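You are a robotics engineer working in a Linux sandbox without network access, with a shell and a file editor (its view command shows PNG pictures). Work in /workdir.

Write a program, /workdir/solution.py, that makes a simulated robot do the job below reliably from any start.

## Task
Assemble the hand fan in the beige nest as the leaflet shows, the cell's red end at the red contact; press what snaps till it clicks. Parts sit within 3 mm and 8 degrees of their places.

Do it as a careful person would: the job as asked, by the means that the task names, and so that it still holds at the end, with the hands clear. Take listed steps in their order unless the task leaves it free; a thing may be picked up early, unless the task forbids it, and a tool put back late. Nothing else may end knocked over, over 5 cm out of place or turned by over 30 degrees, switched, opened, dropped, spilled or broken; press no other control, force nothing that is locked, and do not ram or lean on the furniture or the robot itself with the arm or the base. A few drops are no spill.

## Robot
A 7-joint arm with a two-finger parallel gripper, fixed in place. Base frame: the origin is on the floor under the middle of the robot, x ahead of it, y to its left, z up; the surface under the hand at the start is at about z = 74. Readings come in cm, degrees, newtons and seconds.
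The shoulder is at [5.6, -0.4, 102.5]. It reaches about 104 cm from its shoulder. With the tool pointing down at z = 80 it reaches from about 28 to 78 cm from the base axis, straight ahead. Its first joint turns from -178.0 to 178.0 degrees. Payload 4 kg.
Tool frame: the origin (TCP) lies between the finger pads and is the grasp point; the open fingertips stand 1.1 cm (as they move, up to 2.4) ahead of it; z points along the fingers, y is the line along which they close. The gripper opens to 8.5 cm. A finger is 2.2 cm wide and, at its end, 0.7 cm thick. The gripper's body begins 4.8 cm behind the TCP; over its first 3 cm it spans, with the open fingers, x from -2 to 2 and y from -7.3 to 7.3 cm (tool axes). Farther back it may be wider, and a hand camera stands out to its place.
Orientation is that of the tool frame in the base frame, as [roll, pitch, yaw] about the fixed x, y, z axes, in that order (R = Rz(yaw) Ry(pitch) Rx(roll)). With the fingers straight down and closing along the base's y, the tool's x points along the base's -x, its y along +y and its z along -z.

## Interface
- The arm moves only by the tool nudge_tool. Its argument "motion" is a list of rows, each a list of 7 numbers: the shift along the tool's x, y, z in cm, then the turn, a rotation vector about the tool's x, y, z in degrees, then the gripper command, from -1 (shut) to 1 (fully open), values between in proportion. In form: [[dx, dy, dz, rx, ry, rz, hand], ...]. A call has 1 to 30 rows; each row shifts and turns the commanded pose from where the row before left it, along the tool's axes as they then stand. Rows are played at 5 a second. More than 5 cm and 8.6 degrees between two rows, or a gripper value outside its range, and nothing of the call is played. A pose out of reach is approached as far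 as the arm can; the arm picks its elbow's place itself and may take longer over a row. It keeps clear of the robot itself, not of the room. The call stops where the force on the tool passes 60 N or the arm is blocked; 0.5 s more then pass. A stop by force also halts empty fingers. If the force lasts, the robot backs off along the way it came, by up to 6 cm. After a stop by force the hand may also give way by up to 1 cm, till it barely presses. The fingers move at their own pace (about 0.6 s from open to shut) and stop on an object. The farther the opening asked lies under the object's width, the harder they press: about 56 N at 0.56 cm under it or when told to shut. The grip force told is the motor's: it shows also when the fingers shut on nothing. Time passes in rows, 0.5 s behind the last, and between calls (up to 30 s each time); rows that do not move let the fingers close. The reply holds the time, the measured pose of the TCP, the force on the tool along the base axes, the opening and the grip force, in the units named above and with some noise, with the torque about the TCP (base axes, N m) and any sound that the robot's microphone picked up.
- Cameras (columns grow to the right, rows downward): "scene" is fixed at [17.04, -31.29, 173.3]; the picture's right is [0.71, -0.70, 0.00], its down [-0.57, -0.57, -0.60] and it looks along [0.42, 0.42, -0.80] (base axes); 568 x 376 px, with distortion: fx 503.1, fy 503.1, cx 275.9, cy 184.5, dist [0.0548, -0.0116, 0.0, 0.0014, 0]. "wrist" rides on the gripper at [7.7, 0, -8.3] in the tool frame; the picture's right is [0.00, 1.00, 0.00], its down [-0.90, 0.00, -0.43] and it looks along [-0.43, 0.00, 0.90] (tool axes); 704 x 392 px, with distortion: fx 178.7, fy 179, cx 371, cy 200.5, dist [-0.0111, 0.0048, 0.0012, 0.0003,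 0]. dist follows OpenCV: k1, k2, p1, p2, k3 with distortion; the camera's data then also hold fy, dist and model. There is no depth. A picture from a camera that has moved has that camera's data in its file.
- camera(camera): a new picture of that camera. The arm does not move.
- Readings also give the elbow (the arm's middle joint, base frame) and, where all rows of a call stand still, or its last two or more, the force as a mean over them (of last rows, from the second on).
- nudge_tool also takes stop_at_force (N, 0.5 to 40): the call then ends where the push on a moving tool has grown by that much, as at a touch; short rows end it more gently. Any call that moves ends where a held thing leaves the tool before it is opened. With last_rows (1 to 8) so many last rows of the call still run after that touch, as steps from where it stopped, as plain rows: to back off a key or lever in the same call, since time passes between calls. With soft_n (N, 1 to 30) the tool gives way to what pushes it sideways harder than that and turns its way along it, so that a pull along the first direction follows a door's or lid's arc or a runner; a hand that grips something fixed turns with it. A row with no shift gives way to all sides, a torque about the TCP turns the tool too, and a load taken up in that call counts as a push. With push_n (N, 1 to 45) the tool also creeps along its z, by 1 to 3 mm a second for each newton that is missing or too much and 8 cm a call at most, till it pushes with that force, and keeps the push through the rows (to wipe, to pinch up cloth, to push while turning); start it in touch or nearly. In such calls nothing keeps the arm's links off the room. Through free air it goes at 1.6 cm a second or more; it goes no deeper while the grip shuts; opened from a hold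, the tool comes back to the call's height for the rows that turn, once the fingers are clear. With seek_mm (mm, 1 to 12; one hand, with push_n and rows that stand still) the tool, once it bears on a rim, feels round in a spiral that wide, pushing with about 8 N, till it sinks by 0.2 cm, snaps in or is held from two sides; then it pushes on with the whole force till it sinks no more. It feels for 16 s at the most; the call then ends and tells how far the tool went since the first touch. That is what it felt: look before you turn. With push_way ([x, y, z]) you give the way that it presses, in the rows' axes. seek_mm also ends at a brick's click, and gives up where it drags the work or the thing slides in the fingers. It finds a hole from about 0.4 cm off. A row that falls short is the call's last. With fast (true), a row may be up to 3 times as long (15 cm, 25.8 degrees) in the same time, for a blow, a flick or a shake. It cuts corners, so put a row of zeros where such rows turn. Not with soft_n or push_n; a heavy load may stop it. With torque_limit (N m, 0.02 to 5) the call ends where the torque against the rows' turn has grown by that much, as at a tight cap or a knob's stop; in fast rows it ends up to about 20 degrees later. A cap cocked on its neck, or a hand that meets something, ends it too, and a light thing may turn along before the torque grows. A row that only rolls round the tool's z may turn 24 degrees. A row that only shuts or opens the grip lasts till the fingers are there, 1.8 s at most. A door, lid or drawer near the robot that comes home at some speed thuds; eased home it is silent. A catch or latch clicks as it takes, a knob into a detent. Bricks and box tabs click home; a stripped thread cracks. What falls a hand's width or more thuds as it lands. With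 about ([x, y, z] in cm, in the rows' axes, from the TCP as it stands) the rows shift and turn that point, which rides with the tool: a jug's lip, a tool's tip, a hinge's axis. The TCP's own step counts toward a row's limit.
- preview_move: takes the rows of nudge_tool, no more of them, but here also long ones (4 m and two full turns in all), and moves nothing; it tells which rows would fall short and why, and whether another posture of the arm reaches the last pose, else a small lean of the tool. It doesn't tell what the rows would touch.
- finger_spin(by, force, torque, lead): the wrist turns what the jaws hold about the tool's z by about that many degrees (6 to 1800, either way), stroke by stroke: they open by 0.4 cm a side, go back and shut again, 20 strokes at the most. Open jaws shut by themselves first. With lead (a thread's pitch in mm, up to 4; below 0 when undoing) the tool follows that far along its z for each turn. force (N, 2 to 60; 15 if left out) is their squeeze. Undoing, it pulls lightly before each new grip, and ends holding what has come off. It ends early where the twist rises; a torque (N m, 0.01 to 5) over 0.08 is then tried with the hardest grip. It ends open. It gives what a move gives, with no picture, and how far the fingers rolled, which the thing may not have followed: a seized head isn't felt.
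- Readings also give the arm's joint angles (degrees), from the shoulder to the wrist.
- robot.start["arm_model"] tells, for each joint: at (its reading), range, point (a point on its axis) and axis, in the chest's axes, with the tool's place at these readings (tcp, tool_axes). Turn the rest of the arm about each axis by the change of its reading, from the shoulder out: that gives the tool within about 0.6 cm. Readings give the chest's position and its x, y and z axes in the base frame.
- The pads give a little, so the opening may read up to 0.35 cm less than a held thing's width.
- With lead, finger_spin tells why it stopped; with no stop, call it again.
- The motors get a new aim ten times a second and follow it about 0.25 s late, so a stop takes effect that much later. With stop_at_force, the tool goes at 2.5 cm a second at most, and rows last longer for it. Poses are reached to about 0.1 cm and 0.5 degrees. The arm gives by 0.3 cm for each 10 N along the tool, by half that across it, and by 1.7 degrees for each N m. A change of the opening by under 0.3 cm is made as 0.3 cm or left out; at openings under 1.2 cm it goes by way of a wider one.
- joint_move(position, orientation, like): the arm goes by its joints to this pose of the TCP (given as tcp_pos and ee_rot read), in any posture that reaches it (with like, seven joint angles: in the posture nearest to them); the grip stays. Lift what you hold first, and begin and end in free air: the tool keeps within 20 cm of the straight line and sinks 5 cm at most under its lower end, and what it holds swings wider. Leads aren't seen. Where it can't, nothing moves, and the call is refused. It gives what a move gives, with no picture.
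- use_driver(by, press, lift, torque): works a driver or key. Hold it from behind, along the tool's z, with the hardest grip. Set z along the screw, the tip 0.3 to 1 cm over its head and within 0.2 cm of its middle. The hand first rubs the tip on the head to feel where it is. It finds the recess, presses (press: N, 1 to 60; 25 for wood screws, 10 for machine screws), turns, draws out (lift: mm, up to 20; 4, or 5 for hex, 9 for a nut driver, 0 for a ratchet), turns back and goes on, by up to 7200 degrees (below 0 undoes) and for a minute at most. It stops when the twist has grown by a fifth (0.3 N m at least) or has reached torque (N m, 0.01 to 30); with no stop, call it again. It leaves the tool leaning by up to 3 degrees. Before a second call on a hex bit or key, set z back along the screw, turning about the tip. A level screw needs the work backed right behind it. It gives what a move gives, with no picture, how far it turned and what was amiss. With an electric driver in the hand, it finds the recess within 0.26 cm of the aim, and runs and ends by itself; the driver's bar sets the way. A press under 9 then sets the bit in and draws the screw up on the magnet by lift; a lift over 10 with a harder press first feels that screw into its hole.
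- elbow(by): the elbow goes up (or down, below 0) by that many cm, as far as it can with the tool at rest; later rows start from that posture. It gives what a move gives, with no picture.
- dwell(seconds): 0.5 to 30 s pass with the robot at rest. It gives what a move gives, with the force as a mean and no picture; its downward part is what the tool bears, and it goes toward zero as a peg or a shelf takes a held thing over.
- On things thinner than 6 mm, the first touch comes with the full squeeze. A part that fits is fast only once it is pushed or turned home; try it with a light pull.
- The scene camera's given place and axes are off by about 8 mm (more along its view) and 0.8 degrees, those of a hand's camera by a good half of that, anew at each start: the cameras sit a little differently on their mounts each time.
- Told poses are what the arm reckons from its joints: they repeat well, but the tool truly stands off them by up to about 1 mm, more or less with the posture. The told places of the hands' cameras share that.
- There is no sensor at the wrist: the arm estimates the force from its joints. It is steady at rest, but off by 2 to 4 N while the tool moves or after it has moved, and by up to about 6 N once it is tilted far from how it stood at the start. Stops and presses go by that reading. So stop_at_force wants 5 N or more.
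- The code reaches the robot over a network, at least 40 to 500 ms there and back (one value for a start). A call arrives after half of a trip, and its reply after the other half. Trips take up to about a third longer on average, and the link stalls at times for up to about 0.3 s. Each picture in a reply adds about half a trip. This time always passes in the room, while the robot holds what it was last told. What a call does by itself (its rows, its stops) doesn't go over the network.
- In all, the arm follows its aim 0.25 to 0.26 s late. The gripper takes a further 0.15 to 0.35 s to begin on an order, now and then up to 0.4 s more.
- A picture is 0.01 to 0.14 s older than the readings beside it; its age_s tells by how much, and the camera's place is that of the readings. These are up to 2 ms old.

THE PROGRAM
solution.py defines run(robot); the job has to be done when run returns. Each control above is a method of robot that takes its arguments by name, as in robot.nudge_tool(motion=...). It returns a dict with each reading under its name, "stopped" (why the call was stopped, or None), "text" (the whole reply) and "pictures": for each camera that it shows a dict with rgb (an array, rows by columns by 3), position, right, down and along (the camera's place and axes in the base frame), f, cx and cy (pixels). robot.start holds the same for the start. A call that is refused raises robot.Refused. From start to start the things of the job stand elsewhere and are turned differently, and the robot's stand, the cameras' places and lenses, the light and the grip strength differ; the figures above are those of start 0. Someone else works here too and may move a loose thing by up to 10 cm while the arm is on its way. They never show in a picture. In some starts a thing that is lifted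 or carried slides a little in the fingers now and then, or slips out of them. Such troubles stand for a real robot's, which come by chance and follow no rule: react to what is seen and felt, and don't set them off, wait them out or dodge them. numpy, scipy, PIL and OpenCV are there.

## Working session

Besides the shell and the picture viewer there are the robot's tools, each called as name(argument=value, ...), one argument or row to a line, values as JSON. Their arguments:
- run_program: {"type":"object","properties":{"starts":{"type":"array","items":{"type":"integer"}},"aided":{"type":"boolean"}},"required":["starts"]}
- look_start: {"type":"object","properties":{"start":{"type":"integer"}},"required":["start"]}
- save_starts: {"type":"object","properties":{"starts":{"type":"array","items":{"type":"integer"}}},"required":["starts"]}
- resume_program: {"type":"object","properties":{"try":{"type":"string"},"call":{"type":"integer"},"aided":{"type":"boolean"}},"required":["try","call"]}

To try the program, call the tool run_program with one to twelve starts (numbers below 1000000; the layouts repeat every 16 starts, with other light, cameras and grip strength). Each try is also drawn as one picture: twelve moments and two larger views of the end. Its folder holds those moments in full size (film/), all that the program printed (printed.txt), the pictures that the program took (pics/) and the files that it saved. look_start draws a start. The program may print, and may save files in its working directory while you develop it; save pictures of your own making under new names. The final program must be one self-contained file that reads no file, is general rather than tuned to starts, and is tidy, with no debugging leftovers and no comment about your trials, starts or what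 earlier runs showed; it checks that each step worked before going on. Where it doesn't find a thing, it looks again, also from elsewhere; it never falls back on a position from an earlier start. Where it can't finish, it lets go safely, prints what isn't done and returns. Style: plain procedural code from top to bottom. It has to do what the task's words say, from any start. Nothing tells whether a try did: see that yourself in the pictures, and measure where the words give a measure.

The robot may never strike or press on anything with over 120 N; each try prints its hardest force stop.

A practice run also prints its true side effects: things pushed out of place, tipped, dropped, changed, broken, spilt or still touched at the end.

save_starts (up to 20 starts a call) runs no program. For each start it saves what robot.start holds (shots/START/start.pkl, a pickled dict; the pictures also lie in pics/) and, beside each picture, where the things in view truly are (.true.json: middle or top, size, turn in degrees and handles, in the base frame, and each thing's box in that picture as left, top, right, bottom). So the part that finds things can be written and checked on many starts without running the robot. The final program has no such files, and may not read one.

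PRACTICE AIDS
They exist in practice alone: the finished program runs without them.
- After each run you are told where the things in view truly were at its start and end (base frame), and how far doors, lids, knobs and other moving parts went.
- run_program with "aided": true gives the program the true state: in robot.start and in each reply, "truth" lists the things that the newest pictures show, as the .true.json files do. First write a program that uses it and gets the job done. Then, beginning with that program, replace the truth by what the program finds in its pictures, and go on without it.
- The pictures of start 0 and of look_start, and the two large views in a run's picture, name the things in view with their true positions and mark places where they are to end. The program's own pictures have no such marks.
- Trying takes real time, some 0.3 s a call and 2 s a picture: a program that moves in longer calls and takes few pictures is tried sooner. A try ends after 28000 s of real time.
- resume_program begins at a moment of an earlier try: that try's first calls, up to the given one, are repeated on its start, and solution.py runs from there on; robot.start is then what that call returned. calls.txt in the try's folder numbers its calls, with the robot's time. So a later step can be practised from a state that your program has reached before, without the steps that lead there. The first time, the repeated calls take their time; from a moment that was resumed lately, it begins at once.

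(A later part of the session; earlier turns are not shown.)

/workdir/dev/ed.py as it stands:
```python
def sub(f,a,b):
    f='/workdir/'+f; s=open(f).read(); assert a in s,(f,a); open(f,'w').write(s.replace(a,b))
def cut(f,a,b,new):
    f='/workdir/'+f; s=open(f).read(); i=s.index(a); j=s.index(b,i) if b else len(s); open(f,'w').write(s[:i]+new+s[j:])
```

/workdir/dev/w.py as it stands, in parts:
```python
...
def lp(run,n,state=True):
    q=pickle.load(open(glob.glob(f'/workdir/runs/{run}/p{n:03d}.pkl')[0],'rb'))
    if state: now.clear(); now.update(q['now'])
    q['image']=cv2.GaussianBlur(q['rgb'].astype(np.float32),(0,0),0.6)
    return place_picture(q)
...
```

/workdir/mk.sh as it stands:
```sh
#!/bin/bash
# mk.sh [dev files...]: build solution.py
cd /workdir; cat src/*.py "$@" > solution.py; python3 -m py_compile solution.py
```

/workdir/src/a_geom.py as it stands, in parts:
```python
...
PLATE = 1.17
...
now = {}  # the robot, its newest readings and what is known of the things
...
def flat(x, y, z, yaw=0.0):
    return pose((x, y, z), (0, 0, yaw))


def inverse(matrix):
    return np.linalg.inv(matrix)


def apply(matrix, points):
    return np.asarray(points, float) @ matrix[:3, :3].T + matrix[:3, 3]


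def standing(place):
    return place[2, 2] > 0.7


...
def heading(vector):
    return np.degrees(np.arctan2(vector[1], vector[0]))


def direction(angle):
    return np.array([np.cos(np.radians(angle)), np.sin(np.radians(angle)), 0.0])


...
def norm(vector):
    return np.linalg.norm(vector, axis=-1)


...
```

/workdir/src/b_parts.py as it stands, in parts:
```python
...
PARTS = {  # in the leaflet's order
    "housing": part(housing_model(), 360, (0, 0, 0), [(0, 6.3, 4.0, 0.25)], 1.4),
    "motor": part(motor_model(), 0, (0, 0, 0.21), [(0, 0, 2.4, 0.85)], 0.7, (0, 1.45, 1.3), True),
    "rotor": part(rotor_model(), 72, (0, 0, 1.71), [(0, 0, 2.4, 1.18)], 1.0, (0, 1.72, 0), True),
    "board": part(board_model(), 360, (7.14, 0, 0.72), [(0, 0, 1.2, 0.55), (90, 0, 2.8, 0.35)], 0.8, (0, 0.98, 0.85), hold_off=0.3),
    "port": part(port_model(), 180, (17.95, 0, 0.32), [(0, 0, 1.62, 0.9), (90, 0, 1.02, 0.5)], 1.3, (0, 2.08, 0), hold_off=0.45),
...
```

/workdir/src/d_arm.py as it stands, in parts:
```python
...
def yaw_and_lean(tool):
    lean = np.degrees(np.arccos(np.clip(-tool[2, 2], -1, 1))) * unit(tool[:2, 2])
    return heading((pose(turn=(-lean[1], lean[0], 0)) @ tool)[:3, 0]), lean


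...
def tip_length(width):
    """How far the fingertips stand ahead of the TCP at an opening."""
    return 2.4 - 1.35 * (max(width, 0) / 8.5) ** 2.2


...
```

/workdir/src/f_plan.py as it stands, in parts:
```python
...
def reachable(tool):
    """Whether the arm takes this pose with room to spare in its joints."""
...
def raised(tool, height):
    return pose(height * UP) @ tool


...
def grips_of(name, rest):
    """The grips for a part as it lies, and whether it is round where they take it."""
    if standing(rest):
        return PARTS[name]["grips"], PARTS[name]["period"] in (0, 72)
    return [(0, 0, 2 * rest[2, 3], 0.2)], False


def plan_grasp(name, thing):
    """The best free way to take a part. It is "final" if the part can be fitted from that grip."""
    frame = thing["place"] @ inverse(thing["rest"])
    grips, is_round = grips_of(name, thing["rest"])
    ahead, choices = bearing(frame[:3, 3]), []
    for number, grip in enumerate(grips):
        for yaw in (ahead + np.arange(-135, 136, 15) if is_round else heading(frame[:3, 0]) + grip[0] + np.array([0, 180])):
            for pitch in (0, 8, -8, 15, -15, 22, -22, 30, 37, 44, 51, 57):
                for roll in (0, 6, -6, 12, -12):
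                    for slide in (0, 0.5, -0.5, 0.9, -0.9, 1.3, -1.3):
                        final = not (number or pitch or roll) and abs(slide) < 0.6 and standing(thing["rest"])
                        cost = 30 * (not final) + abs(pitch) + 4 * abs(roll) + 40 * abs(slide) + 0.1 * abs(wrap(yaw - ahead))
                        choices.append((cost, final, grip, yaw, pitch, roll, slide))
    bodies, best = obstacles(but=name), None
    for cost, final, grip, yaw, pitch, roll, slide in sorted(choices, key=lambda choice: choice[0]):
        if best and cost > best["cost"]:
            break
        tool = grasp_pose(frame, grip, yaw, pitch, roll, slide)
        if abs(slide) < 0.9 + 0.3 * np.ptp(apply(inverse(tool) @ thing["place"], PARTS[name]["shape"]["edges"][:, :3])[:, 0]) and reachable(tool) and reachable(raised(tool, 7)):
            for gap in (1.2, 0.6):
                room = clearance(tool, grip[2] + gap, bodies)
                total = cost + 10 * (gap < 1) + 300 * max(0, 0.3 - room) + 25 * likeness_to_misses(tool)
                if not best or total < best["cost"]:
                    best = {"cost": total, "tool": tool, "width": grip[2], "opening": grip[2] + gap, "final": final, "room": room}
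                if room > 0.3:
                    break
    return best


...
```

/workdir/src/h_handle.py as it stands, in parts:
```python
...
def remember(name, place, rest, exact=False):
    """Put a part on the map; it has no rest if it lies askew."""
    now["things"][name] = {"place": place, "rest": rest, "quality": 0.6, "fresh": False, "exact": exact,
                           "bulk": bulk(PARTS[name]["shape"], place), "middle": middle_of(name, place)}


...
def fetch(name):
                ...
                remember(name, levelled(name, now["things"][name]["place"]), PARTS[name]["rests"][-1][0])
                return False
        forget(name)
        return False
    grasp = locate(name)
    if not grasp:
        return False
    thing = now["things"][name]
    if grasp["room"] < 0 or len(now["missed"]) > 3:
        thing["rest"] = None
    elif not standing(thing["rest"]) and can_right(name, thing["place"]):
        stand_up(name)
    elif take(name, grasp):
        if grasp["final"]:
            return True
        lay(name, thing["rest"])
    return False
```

```bash
cd /workdir && python3 - <<'E'
exec(open('dev/ed.py').read())
f='src/f_plan.py'
sub(f,'''    return [(0, 0, 2 * rest[2, 3], 0.2)], False
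''','''    return [(0, 0, 2 * rest[2, 3], 0.2), (90, 0, 2 * norm(rest[:2, 3]), 0.2)], False


def bite(name, thing, tool, width):
    """How far a part reaches in between the pads; of a lying rod only what is level with its axis counts."""
    place = inverse(tool) @ thing["place"]
    if standing(thing["rest"]):
        return 1.05 + 0.3 * np.ptp(apply(place, PARTS[name]["shape"]["edges"][:, :3])[:, 0])
    half = (sum(grip[2] for grip in grips_of(name, thing["rest"])[0]) - width) / 2 - 0.15
    x, _, z = apply(inverse(tool), thing["middle"] + np.outer(np.linspace(-half, half, 9), direction(yaw_and_lean(tool)[0]))).T
    return np.minimum(1.1 - np.abs(x), tip_length(width) - z).max()
''')
E
grep -n "def yaw_and_lean" -A8 src/*.py; grep -n "def hand(" -A8 src/*.py; grep -n "def tip_length" -A4 src/*.py
```

```text
src/d_arm.py:21:def yaw_and_lean(tool):
src/d_arm.py-22-    lean = np.degrees(np.arccos(np.clip(-tool[2, 2], -1, 1))) * unit(tool[:2, 2])
src/d_arm.py-23-    return heading((pose(turn=(-lean[1], lean[0], 0)) @ tool)[:3, 0]), lean
src/d_arm.py-24-
src/d_arm.py-25-
src/d_arm.py-26-def bearing(point):
src/d_arm.py-27-    return heading(point[:2] - SHOULDER[:2])
src/d_arm.py-28-
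src/d_arm.py-29-
src/d_arm.py:16:def hand(point, yaw, lean=(0, 0)):
src/d_arm.py-17-    """A tool pose: fingers down, camera towards yaw, then the fingers leaning towards x and y."""
src/d_arm.py-18-    return pose(point, (lean[1], -lean[0], 0)) @ flat(0, 0, 0, yaw) @ pose(turn=(180, 0, 0))
src/d_arm.py-19-
src/d_arm.py-20-
src/d_arm.py-21-def yaw_and_lean(tool):
src/d_arm.py-22-    lean = np.degrees(np.arccos(np.clip(-tool[2, 2], -1, 1))) * unit(tool[:2, 2])
src/d_arm.py-23-    return heading((pose(turn=(-lean[1], lean[0], 0)) @ tool)[:3, 0]), lean
src/d_arm.py-24-
src/d_arm.py:30:def tip_length(width):
src/d_arm.py-31-    """How far the fingertips stand ahead of the TCP at an opening."""
src/d_arm.py-32-    return 2.4 - 1.35 * (max(width, 0) / 8.5) ** 2.2
src/d_arm.py-33-
src/d_arm.py-34-
```

```bash
cd /workdir && python3 - <<'E'
exec(open('dev/ed.py').read())
f='src/f_plan.py'
s=open(f).read()
a=s.index('def bite('); b=s.index('def plan_grasp')
s=s[:a]+'''def bites(name, thing, tool, width, slide):
    """Whether enough of a part comes between the pads; of a lying rod only what is level with its axis counts."""
    rest = thing["rest"]
    if standing(rest):
        return abs(slide) < 0.9 + 0.3 * np.ptp(apply(inverse(tool) @ thing["place"], PARTS[name]["shape"]["edges"][:, :3])[:, 0])
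    half = rest[2, 3] + norm(rest[:2, 3]) - width / 2 - 0.15
    x, _, z = apply(inverse(tool), thing["middle"] + np.outer(np.linspace(-half, half, 9), direction(yaw_and_lean(tool)[0]))).T
    return np.minimum(1.1 - np.abs(x), tip_length(width) - z).max() > 0.12


'''+s[b:]
open(f,'w').write(s)
sub(f,'''if abs(slide) < 0.9 + 0.3 * np.ptp(apply(inverse(tool) @ thing["place"], PARTS[name]["shape"]["edges"][:, :3])[:, 0]) and reachable(tool) and reachable(raised(tool, 7)):''','''if bites(name, thing, tool, grip[2], slide) and reachable(tool) and reachable(raised(tool, 7)):''')
sub(f,'(0, 0.5, -0.5, 0.9, -0.9, 1.3, -1.3)','(0, 0.5, -0.5, 0.9, -0.9, 1.2, -1.2, 1.45, -1.45)')
sub(f,'for gap in (1.2, 0.6):','for gap in (1.2, 0.6, 0.4):')
sub(f,'total = cost + 10 * (gap < 1) + 300','total = cost + 10 * (gap < 1) + 10 * (gap < 0.5) + 300')
E
cat > dev/t.py <<'E'
exec(open('/workdir/dev/w.py').read())
import re
for run,ns in (('041_start112',(73,75,82)),):
    for n in ns:
        p=lp(run,n); now['missed']=[]; t0=time.time(); th=now['things']['key']
        g=plan_grasp('key',th); y,l=yaw_and_lean(g['tool'])
        print(run,n,apply(inverse(now['housing']),th['middle']),round(heading((inverse(now['housing'])@th['place'])[:3,2])),'|',{k:round(float(g[k]),2) for k in ('cost','width','opening','room')},round(y),l.round(),apply(inverse(g['tool']),th['middle']),round(time.time()-t0,1))
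p=lp('041_start112',73); now['missed']=[]
for yaw in range(0,91,15):
  for gap in (0.02,0.2):
    rest=PARTS['key']['rests'][1][0]
    ext=0.78*np.cos(np.radians(yaw))+0.59*np.sin(np.radians(yaw))
    pl=now['housing']@flat(20.81+ext+gap,-3.3,-PLATE,yaw)@rest; remember('key',pl,rest); th=now['things']['key']; t0=time.time()
    g=plan_grasp('key',th); y,l=yaw_and_lean(g['tool'])
    print(yaw,gap,{k:round(float(g[k]),2) for k in ('cost','width','opening','room')},round(y),l.round(),apply(inverse(g['tool']),th['middle']),round(time.time()-t0,1))
E
python3 dev/t.py
```

```text
041_start112 73 [21.847 -3.352 -0.58 ] 133 | {'cost': 143.57, 'width': 1.18, 'opening': 1.58, 'room': 0.22} 43 [-6. -5.] [ 1.596 -0.     1.919] 3.8
041_start112 75 [21.824 -3.438 -0.58 ] 130 | {'cost': 166.94, 'width': 1.56, 'opening': 1.96, 'room': 0.19} -50 [10. -2.] [-1.382  0.021  2.137] 4.0
041_start112 82 [21.706 -3.265 -0.58 ] 126 | {'cost': 173.07, 'width': 1.56, 'opening': 1.96, 'room': 0.13} -54 [-5.  6.] [-1.271  0.005  2.307] 4.0
0 0.02 {'cost': 63.49, 'width': 1.18, 'opening': 2.38, 'room': 0.28} 90 [ 0. -0.] [0.505 0.    1.992] 0.3
0 0.2 {'cost': 58.87, 'width': 1.18, 'opening': 2.38, 'room': 0.46} 90 [ 0. -0.] [0.505 0.    1.992] 0.2
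15 0.02 {'cost': 73.63, 'width': 1.18, 'opening': 2.38, 'room': 0.33} -75 [-0. -0.] [-0.905 -0.     1.992] 0.6
15 0.2 {'cost': 73.61, 'width': 1.18, 'opening': 2.38, 'room': 0.51} -75 [-0. -0.] [-0.905 -0.     1.992] 0.6
30 0.02 {'cost': 97.02, 'width': 1.18, 'opening': 2.38, 'room': 0.29} -60 [-0. -0.] [-1.455  0.     1.992] 1.7
30 0.2 {'cost': 94.1, 'width': 1.18, 'opening': 1.78, 'room': 0.43} -60 [-0. -0.] [-1.205 -0.     1.992] 1.6
45 0.02 {'cost': 158.64, 'width': 1.18, 'opening': 1.58, 'room': 0.23} -45 [4. 4.] [-1.455  0.01   2.175] 3.9
45 0.2 {'cost': 126.6, 'width': 1.18, 'opening': 1.78, 'room': 0.34} -45 [4. 4.] [-1.455  0.01   2.175] 3.8
60 0.02 {'cost': 115.41, 'width': 1.56, 'opening': 1.96, 'room': 0.29} 60 [-4. -7.] [ 1.354 -0.005  1.938] 3.4
60 0.2 {'cost': 92.25, 'width': 1.56, 'opening': 2.76, 'room': 0.3} 60 [-4. -7.] [ 1.354 -0.005  1.938] 1.8
75 0.02 {'cost': 85.35, 'width': 1.56, 'opening': 2.76, 'room': 0.43} 75 [ 0. -0.] [ 1.2   -0.005  1.978] 1.1
75 0.2 {'cost': 73.37, 'width': 1.56, 'opening': 2.76, 'room': 0.32} 75 [ 0. -0.] [ 0.9   -0.005  1.978] 0.6
90 0.02 {'cost': 74.83, 'width': 1.56, 'opening': 2.76, 'room': 0.49} 90 [ 0. -0.] [ 0.9   -0.005  1.978] 0.7
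90 0.2 {'cost': 66.59, 'width': 1.56, 'opening': 2.76, 'room': 0.27} 90 [ 0. -0.] [ 0.5   -0.005  1.978] 0.4
```

```bash
cd /workdir && python3 - <<'E'
exec(open('dev/ed.py').read())
sub('src/h_handle.py','len(now["missed"]) > 3:','len(now["missed"]) % 6 > 3:')
E
./mk.sh dev/hooks.py; python3 dev/s.py 041 -q 7 | grep -v "start104\|start112" | cut -c1-170 | head -90
```

```text
041_start103 The fan is assembled. | takes {'motor': 3, 'rotor': 2, 'board': 2, 'black contact': 2}
  motor: [c73 p29] look near motor 0.59 True at [-3.1 -0.7 1.3] tilt 3 TRUE d 0.2 tilt 0
  motor: [c79 p32] look near motor 0.59 True at [-3.1 -0.7 1.3] tilt 4 TRUE d 0.2 tilt 0
  motor: [c79 p32] rescue {'cost': 39.51, 'width': 2.38, 'opening': 3.58, 'left': 0.0, 'room': 0.23}
  motor: [c85 p34] !! comes free 0.36 0.37
  rotor: [c133 p47] look near rotor 1.18 False at [-18.2 13.9 -0.2] tilt 0 TRUE d 0.3 tilt 0
  board: [c164 p53] laid [ 0.02 -0.01 0.32]
Not fitted: motor, rotor, board, port, black contact, red contact, cell, cover, key, knob, grille, cap | takes {'motor': 18}
  motor: [c73 p29] look near motor 0.45 True at [ 7.9 -14.2 -0.3] tilt 93 TRUE d 1.1 tilt 90
  motor: [c79 p32] look near motor 0.32 True at [-0.7 2.9 1.4] tilt 44 TRUE d 18.9 tilt 90
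  motor: [c85 p35] look near motor 0.41 True at [-1.8 -2.3 1.4] tilt 92 TRUE d 15.3 tilt 90
  motor: [c87 p36] look for motor None 0
  motor: [c89 p37] look for motor None 0
  motor: [c91 p38] look for motor None 0
  motor: [c95 p40] look for motor None 1
041_start105 The fan is assembled. | takes {'board': 2, 'red contact': 2}
  rotor: [c100 p28] pressed 0.13 -0.02 45 [-4.6, -2.8, 48.5] True 0.02
041_start106 The fan is assembled. | takes {'housing': 2, 'motor': 3, 'board': 2, 'red contact': 6}
  None: [c3 p0] !! unwind [146.4, -15.7, 143.0, 113.1, 27.6, 19.9, 27.1] [59.59 -0.04 99.96]
  None: [c5 p0] !! unwound [6.4, 33.1, 12.0, 69.6, -6.8, 78.0, 5.0]
  housing: [c56 p20] !! nudged [ 0.05 -0.05 0.32] F [-0.6, -3.5, 9.8] w 4.0 
  housing: [c59 p21] held 0.63 [ 0.386 -0.044] 0.09 err [0.32 0.02 1.98] TRUE [6.94 0.09] foot 1.6 yaw -90.0 tilt 0
  housing: [c62 p22] laid [0.12 0.03 0.31]
  housing: [c76 p28] look near housing 1.0 False at [-12.6 -11.5 0.6] tilt 0 TRUE d 0.2 tilt 0
  motor: [c107 p39] look near motor 0.75 False at [20.3 8. -0. ] tilt 0 TRUE d 0.1 tilt 0
041_start107 The fan is assembled. | takes {'motor': 2, 'rotor': 2}
  motor: [c73 p27] held 0.69 [-0.143 -0.016] -0.0 err [0.17 0.03 1.32] TRUE [0.21 0.07] foot 1.3 yaw 39.0 tilt 0
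  grille: [c343 p84] seen grille (False, 0.57, ([80.106, 58.781, 75.08 ]), ([0., 0., 0.])) TRUE [80.2, 58.8] foot 74.0 yaw 28.0 tilt 0
  grille: [c355 p90] look near grille 1.14 False at [-35.9 21.3 -0.1] tilt 0 TRUE d 0.1 tilt 0
041_start108 The fan is assembled. | takes {'port': 9}
  housing: [c41 p18] seen housing (False, 0.48, ([39.603, 32.162, 75.725]), ([0., 0., 0.])) TRUE [30.3, 35.3] foot 74.0 yaw 37.0 tilt 0
  housing: [c54 p24] look near housing 0.91 False at [-17.3 -23.5 0.6] tilt 0 TRUE d 0.3 tilt 0
  motor: [c77 p30] !! nudged [-0.03 0.06 0.23] F [1.3, 0.6, 10.0] w 2.42 
  port: [c165 p45] pressed -0.38 -0.43 10 [2.2, -0.9, 9.6] False -0.07
  port: [c178 p51] look near port 0.61 True at [17.9 -0.1 0.9] tilt 171 TRUE d 0.5 tilt 56
  port: [c178 p51] rescue {'cost': 195.35, 'width': 1.02, 'opening': 2.22, 'left': 90.0, 'room': 0.09}
  port: [c180 p51] take None 0.09 -3.79 [-33.336 -6.208] miss 0.34
041_start109 The fan is assembled. | takes {'motor': 2, 'board': 2, 'port': 2, 'red contact': 2, 'cap': 2}
  motor: [c73 p29] look near motor 0.72 False at [ 5.5 8.1 -0. ] tilt 0 TRUE d 0.1 tilt 0
  motor: [c79 p31] held 0.74 [-0.123 0.004] -0.0 err [ 0.12 -0.05 1.27] TRUE [ 0.2 -0.01] foot 1.2 yaw -172.0 tilt 1
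041_start110 The fan is assembled. | takes {}
  motor: [c61 p24] held 0.71 [-0.16 0.007] 0.0 err [0.11 0.02 1.25] TRUE [ 0.15 -0.06] foot 1.2 yaw 66.0 tilt 1
  cover: [c203 p50] seen cover (True, 0.64, ([49.101, -5.088, 74.875]), ([ 1.932, -6.432, 0. ])) TRUE [49.1, -5.3] foot 74.0 yaw -85.0 tilt 0
041_start111 The fan is assembled. | takes {'housing': 2, 'motor': 2, 'cover': 2}
  housing: [c56 p25] look near housing 0.84 False at [-19.3 -11.7 0.6] tilt 0 TRUE d 0.2 tilt 0
  motor: [c89 p34] held 0.74 [-0.142 -0.005] -0.0 err [ 0.19 -0.04 1.29] TRUE [ 0.21 -0.02] foot 1.3 yaw -33.0 tilt 0
Not fitted: key, knob, grille, cap | takes {'housing': 2, 'rotor': 2, 'red contact': 2, 'cover': 2, 'key': 5}
  housing: [c45 p20] held 0.29 [-0.054 0.017] -0.42 err [0.04 0.07 2.04] TRUE [6.92 0.11] foot 1.2 yaw -90.0 tilt 2
  housing: [c48 p21] laid [ 0.07 -0.03 0.34]
  housing: [c62 p27] look near housing 0.96 False at [ 7.6 -18.3 0.6] tilt 0 TRUE d 0.2 tilt 0
  motor: [c83 p33] held 0.81 [-0.134 0.012] -0.0 err [0.2 0.09 1.34] TRUE [0.23 0.15] foot 1.3 yaw 148.0 tilt 0
  red contact: [c212 p59] held 0.79 [ 0.207 -0.006] -0.11 err [-0.18 -0.07 1.6 ] TRUE [-0.03 -0.04] foot 1.3 yaw 90.0 tilt 0
  key: [c310 p81] look near key 0.8 False at [21.7 -3.3 -0.6] tilt 90 TRUE d 0.1 tilt 90
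  key: [c314 p82] gripped 0.67 0.3 0.0 [0. 0.] [ 0.169 -0.058 2.687] [0. 0. 0.]
041_start236 The fan is assembled. | takes {'housing': 2, 'port': 2, 'key': 7}
  housing: [c41 p18] take True 1.95 35.15 [ 0. -0.] miss 0.3
  housing: [c43 p19] gripped 3.48 0.7 0.12 [-0.124 0.111] [-6.528 0.175 2.571] [ 0. 0. -0.6]
  housing: [c47 p20] seen housing (True, 0.55, ([33.855, 25.034, 75.725]), ([-5.735, -7.211, 0. ])) TRUE [33.8, 25.1] foot 74.0 yaw 35.0 tilt 0
  motor: [c67 p26] gripped 2.41 21.1 0.43 [ 0.112 -0.006] [0.102 0.037 3.195] [0. 0. 0.]
  motor: [c69 p27] held 0.82 [-0.132 0.006] 0.0 err [0.12 0.03 1.3 ] TRUE [ 0.04 -0.05] foot 1.3 yaw 55.0 tilt 0
  key: [c250 p61] gripped 0.72 0.1 0.0 [0. 0.] [-1.167 0.072 1.92 ] [-0. 0. 0.]
  key: [c254 p62] seen key (False, 0.65, ([61.907, 13.264, 74.59 ]), ([0., 0., 0.])) TRUE [61.6, 13.7] foot 73.9 yaw 137.0 tilt 90
041_start237 The fan is assembled. | takes {'board': 2, 'port': 2, 'red contact': 2, 'cap': 2}
```

run_program(
  starts=[104,112,128,113,114,115,116,117,118,119,120,122],
  aided=true,
)

```text
start 104: the program ran to its end; ended at 760 s after 420 calls; force stops 0; side effects: none; picture: runs/042_start104/film.png
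truly, at the start (base frame, cm): fan housing middle [61.2, 39.6, 75.5], turned 97.0 degrees; circuit board middle [40.6, -7.0, 74.9], turned 176.0 degrees; red contact middle [75.5, -1.1, 74.9], turned -176.0 degrees; black contact middle [77.0, -5.9, 74.9], turned -80.0 degrees; battery cell middle [71.5, -24.9, 74.9], turned 103.0 degrees; charging port middle [70.4, -16.0, 75.0], turned -53.0 degrees; fan motor middle [48.4, 0.1, 75.2], turned -71.0 degrees; small rotor middle [87.2, 33.5, 74.8], turned 42.0 degrees; front grille middle [76.1, 51.0, 75.0], turned 162.0 degrees; centre cap middle [53.9, -7.9, 74.6], turned 72.0 degrees; long cover middle [50.9, -23.9, 74.8], turned -142.0 degrees; speed knob middle [66.1, -21.7, 74.7], turned -143.0 degrees; power key middle [81.7, -28.6, 74.6], turned 109.0 degrees
truly, at the end (base frame, cm): fan housing middle [63.8, 5.9, 76.7], turned -90.0 degrees; small rotor middle [63.7, 12.9, 77.8], turned 109.0 degrees; front grille middle [63.8, 12.9, 78.9], turned -143.0 degrees; centre cap middle [63.8, 12.9, 79.6], turned 172.0 degrees; long cover middle [63.8, 0.9, 77.1], turned -90.0 degrees; speed knob middle [63.9, 6.6, 77.9], turned 168.0 degrees; power key middle [63.9, 4.9, 77.7], turned 169.0 degrees; leaflet middle [95.9, -1.7, 87.3], turned -94.0 degrees
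The fan is assembled.

start 112: the program ran to its end; ended at 923 s after 507 calls; force stops 0; side effects: none; picture: runs/042_start112/film.png
truly, at the start (base frame, cm): fan housing middle [54.1, 38.3, 75.5], turned 161.0 degrees; circuit board middle [40.1, -7.4, 74.9], turned 159.0 degrees; red contact middle [78.0, 2.2, 74.9], turned -122.0 degrees; black contact middle [72.0, -5.1, 74.9], turned 113.0 degrees; battery cell middle [67.1, -16.3, 74.9], turned -55.0 degrees; charging port middle [73.1, 15.2, 75.0], turned 93.0 degrees; fan motor middle [69.7, -0.1, 75.2], turned 57.0 degrees; small rotor middle [74.6, 23.3, 74.8], turned -70.0 degrees; front grille middle [76.0, 58.2, 75.0], turned -169.0 degrees; centre cap middle [47.1, 14.0, 74.6], turned 163.0 degrees; long cover middle [78.7, -21.4, 74.8], turned -37.0 degrees; speed knob middle [77.9, 6.6, 74.7], turned 117.0 degrees; power key middle [55.5, 1.0, 74.6], turned -135.0 degrees
truly, at the end (base frame, cm): fan housing middle [58.8, 15.8, 76.7], turned -90.0 degrees; small rotor middle [58.9, 22.9, 77.8], turned 1.0 degrees; front grille middle [58.9, 22.8, 78.9], turned -119.0 degrees; centre cap middle [58.9, 22.8, 79.6], turned -125.0 degrees; long cover middle [58.8, 10.8, 77.1], turned -90.0 degrees; speed knob middle [58.8, 16.5, 77.9], turned -174.0 degrees; power key middle [58.8, 14.8, 77.7], turned 18.0 degrees; leaflet middle [91.7, 16.0, 87.3], turned -90.0 degrees
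The fan is assembled.

start 128: the program ran to its end; ended at 977 s after 467 calls; force stops 0; side effects: none; picture: runs/042_start128/film.png
truly, at the start (base frame, cm): fan housing middle [54.1, 38.3, 75.5], turned 161.0 degrees; circuit board middle [40.1, -7.4, 74.9], turned 159.0 degrees; red contact middle [78.0, 2.2, 74.9], turned -122.0 degrees; black contact middle [72.0, -5.1, 74.9], turned 113.0 degrees; battery cell middle [67.1, -16.3, 74.9], turned -55.0 degrees; charging port middle [73.1, 15.2, 75.0], turned 93.0 degrees; fan motor middle [69.7, -0.1, 75.2], turned 57.0 degrees; small rotor middle [74.6, 23.3, 74.8], turned -70.0 degrees; front grille middle [76.0, 58.2, 75.0], turned -169.0 degrees; centre cap middle [47.1, 14.0, 74.6], turned 163.0 degrees; long cover middle [78.7, -21.4, 74.8], turned -37.0 degrees; speed knob middle [77.9, 6.6, 74.7], turned 117.0 degrees; power key middle [55.5, 1.0, 74.6], turned -135.0 degrees
truly, at the end (base frame, cm): fan housing middle [58.8, 15.9, 76.7], turned -90.0 degrees; small rotor middle [58.9, 23.0, 77.8], turned -26.0 degrees; front grille middle [58.8, 22.9, 78.9], turned -119.0 degrees; centre cap middle [58.8, 22.9, 79.6], turned -127.0 degrees; long cover middle [58.9, 10.9, 77.1], turned -90.0 degrees; speed knob middle [58.8, 16.6, 77.9], turned -166.0 degrees; power key middle [58.8, 14.9, 77.7], turned 164.0 degrees; leaflet middle [91.7, 16.0, 87.3], turned -90.0 degrees
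The fan is assembled.

start 113: the program ran to its end; ended at 1195 s after 526 calls; force stops 0; side effects: none; picture: runs/042_start113/film.png
truly, at the start (base frame, cm): fan housing middle [39.1, 23.3, 75.5], turned 139.0 degrees; circuit board middle [74.0, -29.1, 74.9], turned 167.0 degrees; red contact middle [72.0, -8.4, 74.9], turned 37.0 degrees; black contact middle [68.5, -22.5, 74.9], turned 112.0 degrees; battery cell middle [69.7, -37.1, 74.9], turned 90.0 degrees; charging port middle [58.6, -40.0, 75.0], turned 50.0 degrees; fan motor middle [69.6, 24.7, 75.2], turned 29.0 degrees; small rotor middle [64.9, 13.2, 74.8], turned 162.0 degrees; front grille middle [81.4, 31.6, 75.0], turned -56.0 degrees; centre cap middle [64.0, -28.8, 74.6], turned -139.0 degrees; long cover middle [43.3, -30.9, 74.8], turned 114.0 degrees; speed knob middle [49.6, -48.4, 74.7], turned 92.0 degrees; power key middle [55.2, -22.6, 74.6], turned -118.0 degrees
truly, at the end (base frame, cm): fan housing middle [53.8, -4.1, 76.7], turned -90.0 degrees; small rotor middle [53.9, 2.9, 77.8], turned -121.0 degrees; front grille middle [53.8, 2.9, 78.9], turned 12.0 degrees; centre cap middle [53.8, 2.9, 79.6], turned -23.0 degrees; long cover middle [53.8, -9.1, 77.1], turned -90.0 degrees; speed knob middle [53.8, -3.3, 77.9], turned -162.0 degrees; power key middle [53.8, -5.0, 77.7], turned -82.0 degrees; leaflet middle [86.5, -2.7, 87.3], turned -90.0 degrees
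The fan is assembled.

start 114: the program ran to its end; ended at 802 s after 409 calls; force stops 0; side effects: none; picture: runs/042_start114/film.png
truly, at the start (base frame, cm): fan housing middle [48.5, 37.8, 75.5], turned -129.0 degrees; circuit board middle [66.4, -41.6, 74.9], turned -132.0 degrees; red contact middle [71.1, 2.4, 74.9], turned -5.0 degrees; black contact middle [56.9, -14.6, 74.9], turned -35.0 degrees; battery cell middle [64.8, -15.2, 74.9], turned 119.0 degrees; charging port middle [62.2, -35.1, 75.0], turned 147.0 degrees; fan motor middle [66.5, 5.8, 75.2], turned -58.0 degrees; small rotor middle [69.4, 21.7, 74.8], turned -102.0 degrees; front grille middle [82.0, 37.2, 75.0], turned -52.0 degrees; centre cap middle [56.5, 21.2, 74.6], turned 45.0 degrees; long cover middle [47.8, -29.2, 74.8], turned -80.0 degrees; speed knob middle [71.6, -1.8, 74.7], turned -159.0 degrees; power key middle [58.6, -45.7, 74.6], turned -75.0 degrees
truly, at the end (base frame, cm): fan housing middle [53.8, 0.8, 76.7], turned -90.0 degrees; small rotor middle [53.9, 7.9, 77.8], turned -31.0 degrees; front grille middle [53.8, 7.8, 78.9], turned 12.0 degrees; centre cap middle [53.8, 7.8, 79.6], turned 112.0 degrees; long cover middle [53.8, -4.2, 77.1], turned -90.0 degrees; speed knob middle [53.8, 1.5, 77.9], turned 41.0 degrees; power key middle [53.8, -0.2, 77.7], turned 171.0 degrees; leaflet middle [87.1, 0.5, 87.3], turned -90.0 degrees
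The fan is assembled.

start 115: the program ran to its end; ended at 704 s after 395 calls; force stops 0; side effects: none; picture: runs/042_start115/film.png
truly, at the start (base frame, cm): fan housing middle [49.4, 53.2, 75.5], turned 63.0 degrees; circuit board middle [69.0, 12.5, 74.9], turned 2.0 degrees; red contact middle [56.0, -5.4, 74.9], turned 7.0 degrees; black contact middle [67.5, 2.3, 74.9], turned 72.0 degrees; battery cell middle [51.5, -18.3, 74.9], turned -139.0 degrees; charging port middle [57.9, -24.9, 75.0], turned 66.0 degrees; fan motor middle [44.1, 20.2, 75.2], turned -38.0 degrees; small rotor middle [62.4, 29.4, 74.8], turned -32.0 degrees; front grille middle [71.1, 55.3, 75.0], turned 48.0 degrees; centre cap middle [65.6, -2.7, 74.6], turned -173.0 degrees; long cover middle [70.2, -20.8, 74.8], turned 102.0 degrees; speed knob middle [63.9, -32.1, 74.7], turned 1.0 degrees; power key middle [45.9, -17.7, 74.6], turned 29.0 degrees
truly, at the end (base frame, cm): fan housing middle [53.8, 10.9, 76.7], turned -90.0 degrees; small rotor middle [53.8, 18.1, 77.8], turned 31.0 degrees; front grille middle [53.8, 17.9, 78.9], turned 99.0 degrees; centre cap middle [53.8, 17.9, 79.6], turned -78.0 degrees; long cover middle [53.8, 5.9, 77.1], turned -90.0 degrees; speed knob middle [53.8, 11.7, 77.9], turned -164.0 degrees; power key middle [53.8, 10.0, 77.7], turned 82.0 degrees; leaflet middle [86.7, 11.7, 87.3], turned -89.0 degrees
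The fan is assembled.

start 116: the program ran to its end; ended at 700 s after 403 calls; force stops 0; side effects: none; picture: runs/042_start116/film.png
truly, at the start (base frame, cm): fan housing middle [40.6, 25.6, 75.5], turned 6.0 degrees; circuit board middle [51.6, -34.1, 74.9], turned -124.0 degrees; red contact middle [63.3, 2.1, 74.9], turned -29.0 degrees; black contact middle [65.8, -6.6, 74.9], turned 48.0 degrees; battery cell middle [74.4, -34.0, 74.9], turned -143.0 degrees; charging port middle [58.3, -11.4, 75.0], turned 159.0 degrees; fan motor middle [66.0, 39.6, 75.2], turned 60.0 degrees; small rotor middle [66.2, 30.1, 74.8], turned 97.0 degrees; front grille middle [77.1, 52.1, 75.0], turned -19.0 degrees; centre cap middle [66.5, 12.0, 74.6], turned -82.0 degrees; long cover middle [53.6, -17.9, 74.8], turned 0.0 degrees; speed knob middle [43.0, -8.5, 74.7], turned 93.0 degrees; power key middle [45.1, -32.5, 74.6], turned 133.0 degrees; leaflet middle [85.9, 7.7, 87.3], turned -86.0 degrees
truly, at the end (base frame, cm): fan housing middle [53.7, 5.8, 76.7], turned -90.0 degrees; small rotor middle [53.7, 12.7, 77.8], turned 161.0 degrees; front grille middle [53.7, 12.8, 78.9], turned 36.0 degrees; centre cap middle [53.7, 12.8, 79.6], turned -4.0 degrees; long cover middle [53.7, 0.8, 77.1], turned -90.0 degrees; speed knob middle [53.7, 6.5, 77.9], turned 103.0 degrees; power key middle [53.7, 4.8, 77.7], turned 81.0 degrees; leaflet middle [85.9, 7.7, 87.3], turned -86.0 degrees
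The fan is assembled.

start 117: the program ran to its end; ended at 872 s after 462 calls; force stops 0; side effects: none; picture: runs/042_start117/film.png
truly, at the start (base frame, cm): fan housing middle [64.7, 42.0, 75.5], turned -89.0 degrees; circuit board middle [58.4, -31.8, 74.9], turned 39.0 degrees; red contact middle [71.5, -3.5, 74.9], turned -59.0 degrees; black contact middle [72.6, -16.0, 74.9], turned 1.0 degrees; battery cell middle [63.9, -10.4, 74.9], turned -165.0 degrees; charging port middle [81.8, -17.0, 75.0], turned -49.0 degrees; fan motor middle [49.6, 10.1, 75.2], turned -80.0 degrees; small rotor middle [49.5, 39.7, 74.8], turned 156.0 degrees; front grille middle [81.1, 49.1, 75.0], turned 129.0 degrees; centre cap middle [73.9, 23.7, 74.6], turned 69.0 degrees; long cover middle [51.6, -13.3, 74.8], turned 70.0 degrees; speed knob middle [43.6, -21.7, 74.7], turned -15.0 degrees; power key middle [45.8, 1.3, 74.6], turned -88.0 degrees
truly, at the end (base frame, cm): fan housing middle [58.8, 10.9, 76.7], turned -90.0 degrees; small rotor middle [58.9, 17.8, 77.8], turned -156.0 degrees; front grille middle [58.8, 17.9, 78.9], turned -174.0 degrees; centre cap middle [58.8, 17.9, 79.6], turned 139.0 degrees; long cover middle [58.8, 5.8, 77.1], turned -90.0 degrees; speed knob middle [58.8, 11.6, 77.9], turned 103.0 degrees; power key middle [58.8, 9.9, 77.7], turned 59.0 degrees; leaflet middle [91.8, 8.3, 87.3], turned -92.0 degrees
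The fan is assembled.

start 118: the program ran to its end; ended at 653 s after 381 calls; force stops 0; side effects: none; picture: runs/042_start118/film.png
truly, at the start (base frame, cm): fan housing middle [37.7, 24.4, 75.5], turned 128.0 degrees; circuit board middle [44.0, -36.0, 74.9], turned 112.0 degrees; red contact middle [62.9, -9.6, 74.9], turned 88.0 degrees; black contact middle [65.3, -5.3, 74.9], turned 113.0 degrees; battery cell middle [71.5, -17.9, 74.9], turned -21.0 degrees; charging port middle [51.1, -23.0, 75.0], turned -38.0 degrees; fan motor middle [60.4, 39.5, 75.2], turned 38.0 degrees; small rotor middle [63.1, 24.7, 74.8], turned 43.0 degrees; front grille middle [71.0, 52.9, 75.0], turned -19.0 degrees; centre cap middle [53.3, -12.5, 74.6], turned -85.0 degrees; long cover middle [41.3, -3.1, 74.8], turned -60.0 degrees; speed knob middle [43.7, -13.8, 74.7], turned -25.0 degrees; power key middle [41.0, -24.4, 74.6], turned 107.0 degrees; leaflet middle [86.7, 6.0, 87.3], turned -90.0 degrees
truly, at the end (base frame, cm): fan housing middle [53.8, 5.8, 76.7], turned -90.0 degrees; small rotor middle [53.7, 12.8, 77.8], turned 110.0 degrees; front grille middle [53.8, 12.8, 78.9], turned 32.0 degrees; centre cap middle [53.8, 12.8, 79.6], turned 21.0 degrees; long cover middle [53.8, 0.8, 77.1], turned -90.0 degrees; speed knob middle [53.8, 6.5, 77.9], turned 64.0 degrees; power key middle [53.8, 4.8, 77.7], turned 82.0 degrees; leaflet middle [86.7, 6.0, 87.3], turned -90.0 degrees
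The fan is assembled.

start 119: the program ran to its end; ended at 805 s after 406 calls; force stops 0; side effects: none; picture: runs/042_start119/film.png
truly, at the start (base frame, cm): fan housing middle [39.7, 8.2, 75.5], turned -140.0 degrees; circuit board middle [76.6, -49.1, 74.9], turned -116.0 degrees; red contact middle [64.5, -11.1, 74.9], turned -99.0 degrees; black contact middle [71.2, -34.7, 74.9], turned 89.0 degrees; battery cell middle [67.1, -22.2, 74.9], turned 43.0 degrees; charging port middle [48.3, -32.0, 75.0], turned 138.0 degrees; fan motor middle [70.2, 2.1, 75.2], turned -103.0 degrees; small rotor middle [67.6, 15.8, 74.8], turned -117.0 degrees; front grille middle [59.3, 31.2, 75.0], turned -104.0 degrees; centre cap middle [70.1, -4.6, 74.6], turned 108.0 degrees; long cover middle [64.3, -35.9, 74.8], turned -107.0 degrees; speed knob middle [39.3, -11.2, 74.7], turned -130.0 degrees; power key middle [40.6, -23.1, 74.6], turned 99.0 degrees; leaflet middle [86.7, -9.0, 87.3], turned -90.0 degrees
truly, at the end (base frame, cm): fan housing middle [53.8, -9.1, 76.7], turned -90.0 degrees; small rotor middle [53.9, -2.1, 77.8], turned -41.0 degrees; front grille middle [53.9, -2.1, 78.9], turned -45.0 degrees; centre cap middle [53.9, -2.1, 79.6], turned -158.0 degrees; long cover middle [53.8, -14.2, 77.1], turned -90.0 degrees; speed knob middle [53.8, -8.5, 77.9], turned 71.0 degrees; power key middle [53.8, -10.2, 77.7], turned 80.0 degrees; leaflet middle [86.7, -9.0, 87.3], turned -90.0 degrees
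The fan is assembled.

start 120: the program ran to its end; ended at 802 s after 479 calls; force stops 0; side effects: none; picture: runs/042_start120/film.png
truly, at the start (base frame, cm): fan housing middle [61.2, 39.6, 75.5], turned 97.0 degrees; circuit board middle [40.6, -7.0, 74.9], turned 176.0 degrees; red contact middle [75.5, -1.1, 74.9], turned -176.0 degrees; black contact middle [77.0, -5.9, 74.9], turned -80.0 degrees; battery cell middle [71.5, -24.9, 74.9], turned 103.0 degrees; charging port middle [70.4, -16.0, 75.0], turned -53.0 degrees; fan motor middle [48.4, 0.1, 75.2], turned -71.0 degrees; small rotor middle [87.2, 33.5, 74.8], turned 42.0 degrees; front grille middle [76.1, 51.0, 75.0], turned 162.0 degrees; centre cap middle [53.9, -7.9, 74.6], turned 72.0 degrees; long cover middle [50.9, -23.9, 74.8], turned -142.0 degrees; speed knob middle [66.1, -21.7, 74.7], turned -143.0 degrees; power key middle [81.7, -28.6, 74.6], turned 109.0 degrees
truly, at the end (base frame, cm): fan housing middle [63.8, 5.8, 76.7], turned -90.0 degrees; small rotor middle [63.7, 12.8, 77.8], turned 106.0 degrees; front grille middle [63.8, 12.8, 78.9], turned -143.0 degrees; centre cap middle [63.8, 12.8, 79.6], turned 171.0 degrees; long cover middle [63.8, 0.8, 77.1], turned -90.0 degrees; speed knob middle [63.9, 6.5, 77.9], turned -168.0 degrees; power key middle [63.9, 4.8, 77.7], turned 171.0 degrees; leaflet middle [95.9, -1.7, 87.3], turned -94.0 degrees
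The fan is assembled.

start 122: the program ran to its end; ended at 734 s after 397 calls; force stops 0; side effects: none; picture: runs/042_start122/film.png
truly, at the start (base frame, cm): fan housing middle [43.4, 28.6, 75.5], turned 84.0 degrees; circuit board middle [70.1, -34.7, 74.9], turned 172.0 degrees; red contact middle [71.8, -12.2, 74.9], turned -45.0 degrees; black contact middle [62.7, -11.5, 74.9], turned -148.0 degrees; battery cell middle [59.2, -41.9, 74.9], turned 95.0 degrees; charging port middle [40.4, -20.5, 75.0], turned 41.0 degrees; fan motor middle [63.3, -30.6, 75.2], turned 73.0 degrees; small rotor middle [56.0, 13.4, 74.8], turned -80.0 degrees; front grille middle [87.7, 15.6, 75.0], turned -82.0 degrees; centre cap middle [71.0, 16.4, 74.6], turned -31.0 degrees; long cover middle [43.1, -38.1, 74.8], turned -67.0 degrees; speed knob middle [68.5, -28.2, 74.7], turned -115.0 degrees; power key middle [67.6, -3.1, 74.6], turned 12.0 degrees; leaflet middle [85.2, -13.3, 87.3], turned -93.0 degrees
truly, at the end (base frame, cm): fan housing middle [53.8, -9.1, 76.7], turned -90.0 degrees; small rotor middle [53.8, -1.9, 77.8], turned -5.0 degrees; front grille middle [53.8, -2.1, 78.9], turned 13.0 degrees; centre cap middle [53.8, -2.1, 79.6], turned 45.0 degrees; long cover middle [53.8, -14.1, 77.1], turned -90.0 degrees; speed knob middle [53.8, -8.3, 77.9], turned -165.0 degrees; power key middle [53.8, -10.0, 77.7], turned -172.0 degrees; leaflet middle [85.2, -13.3, 87.3], turned -93.0 degrees
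The fan is assembled.
```

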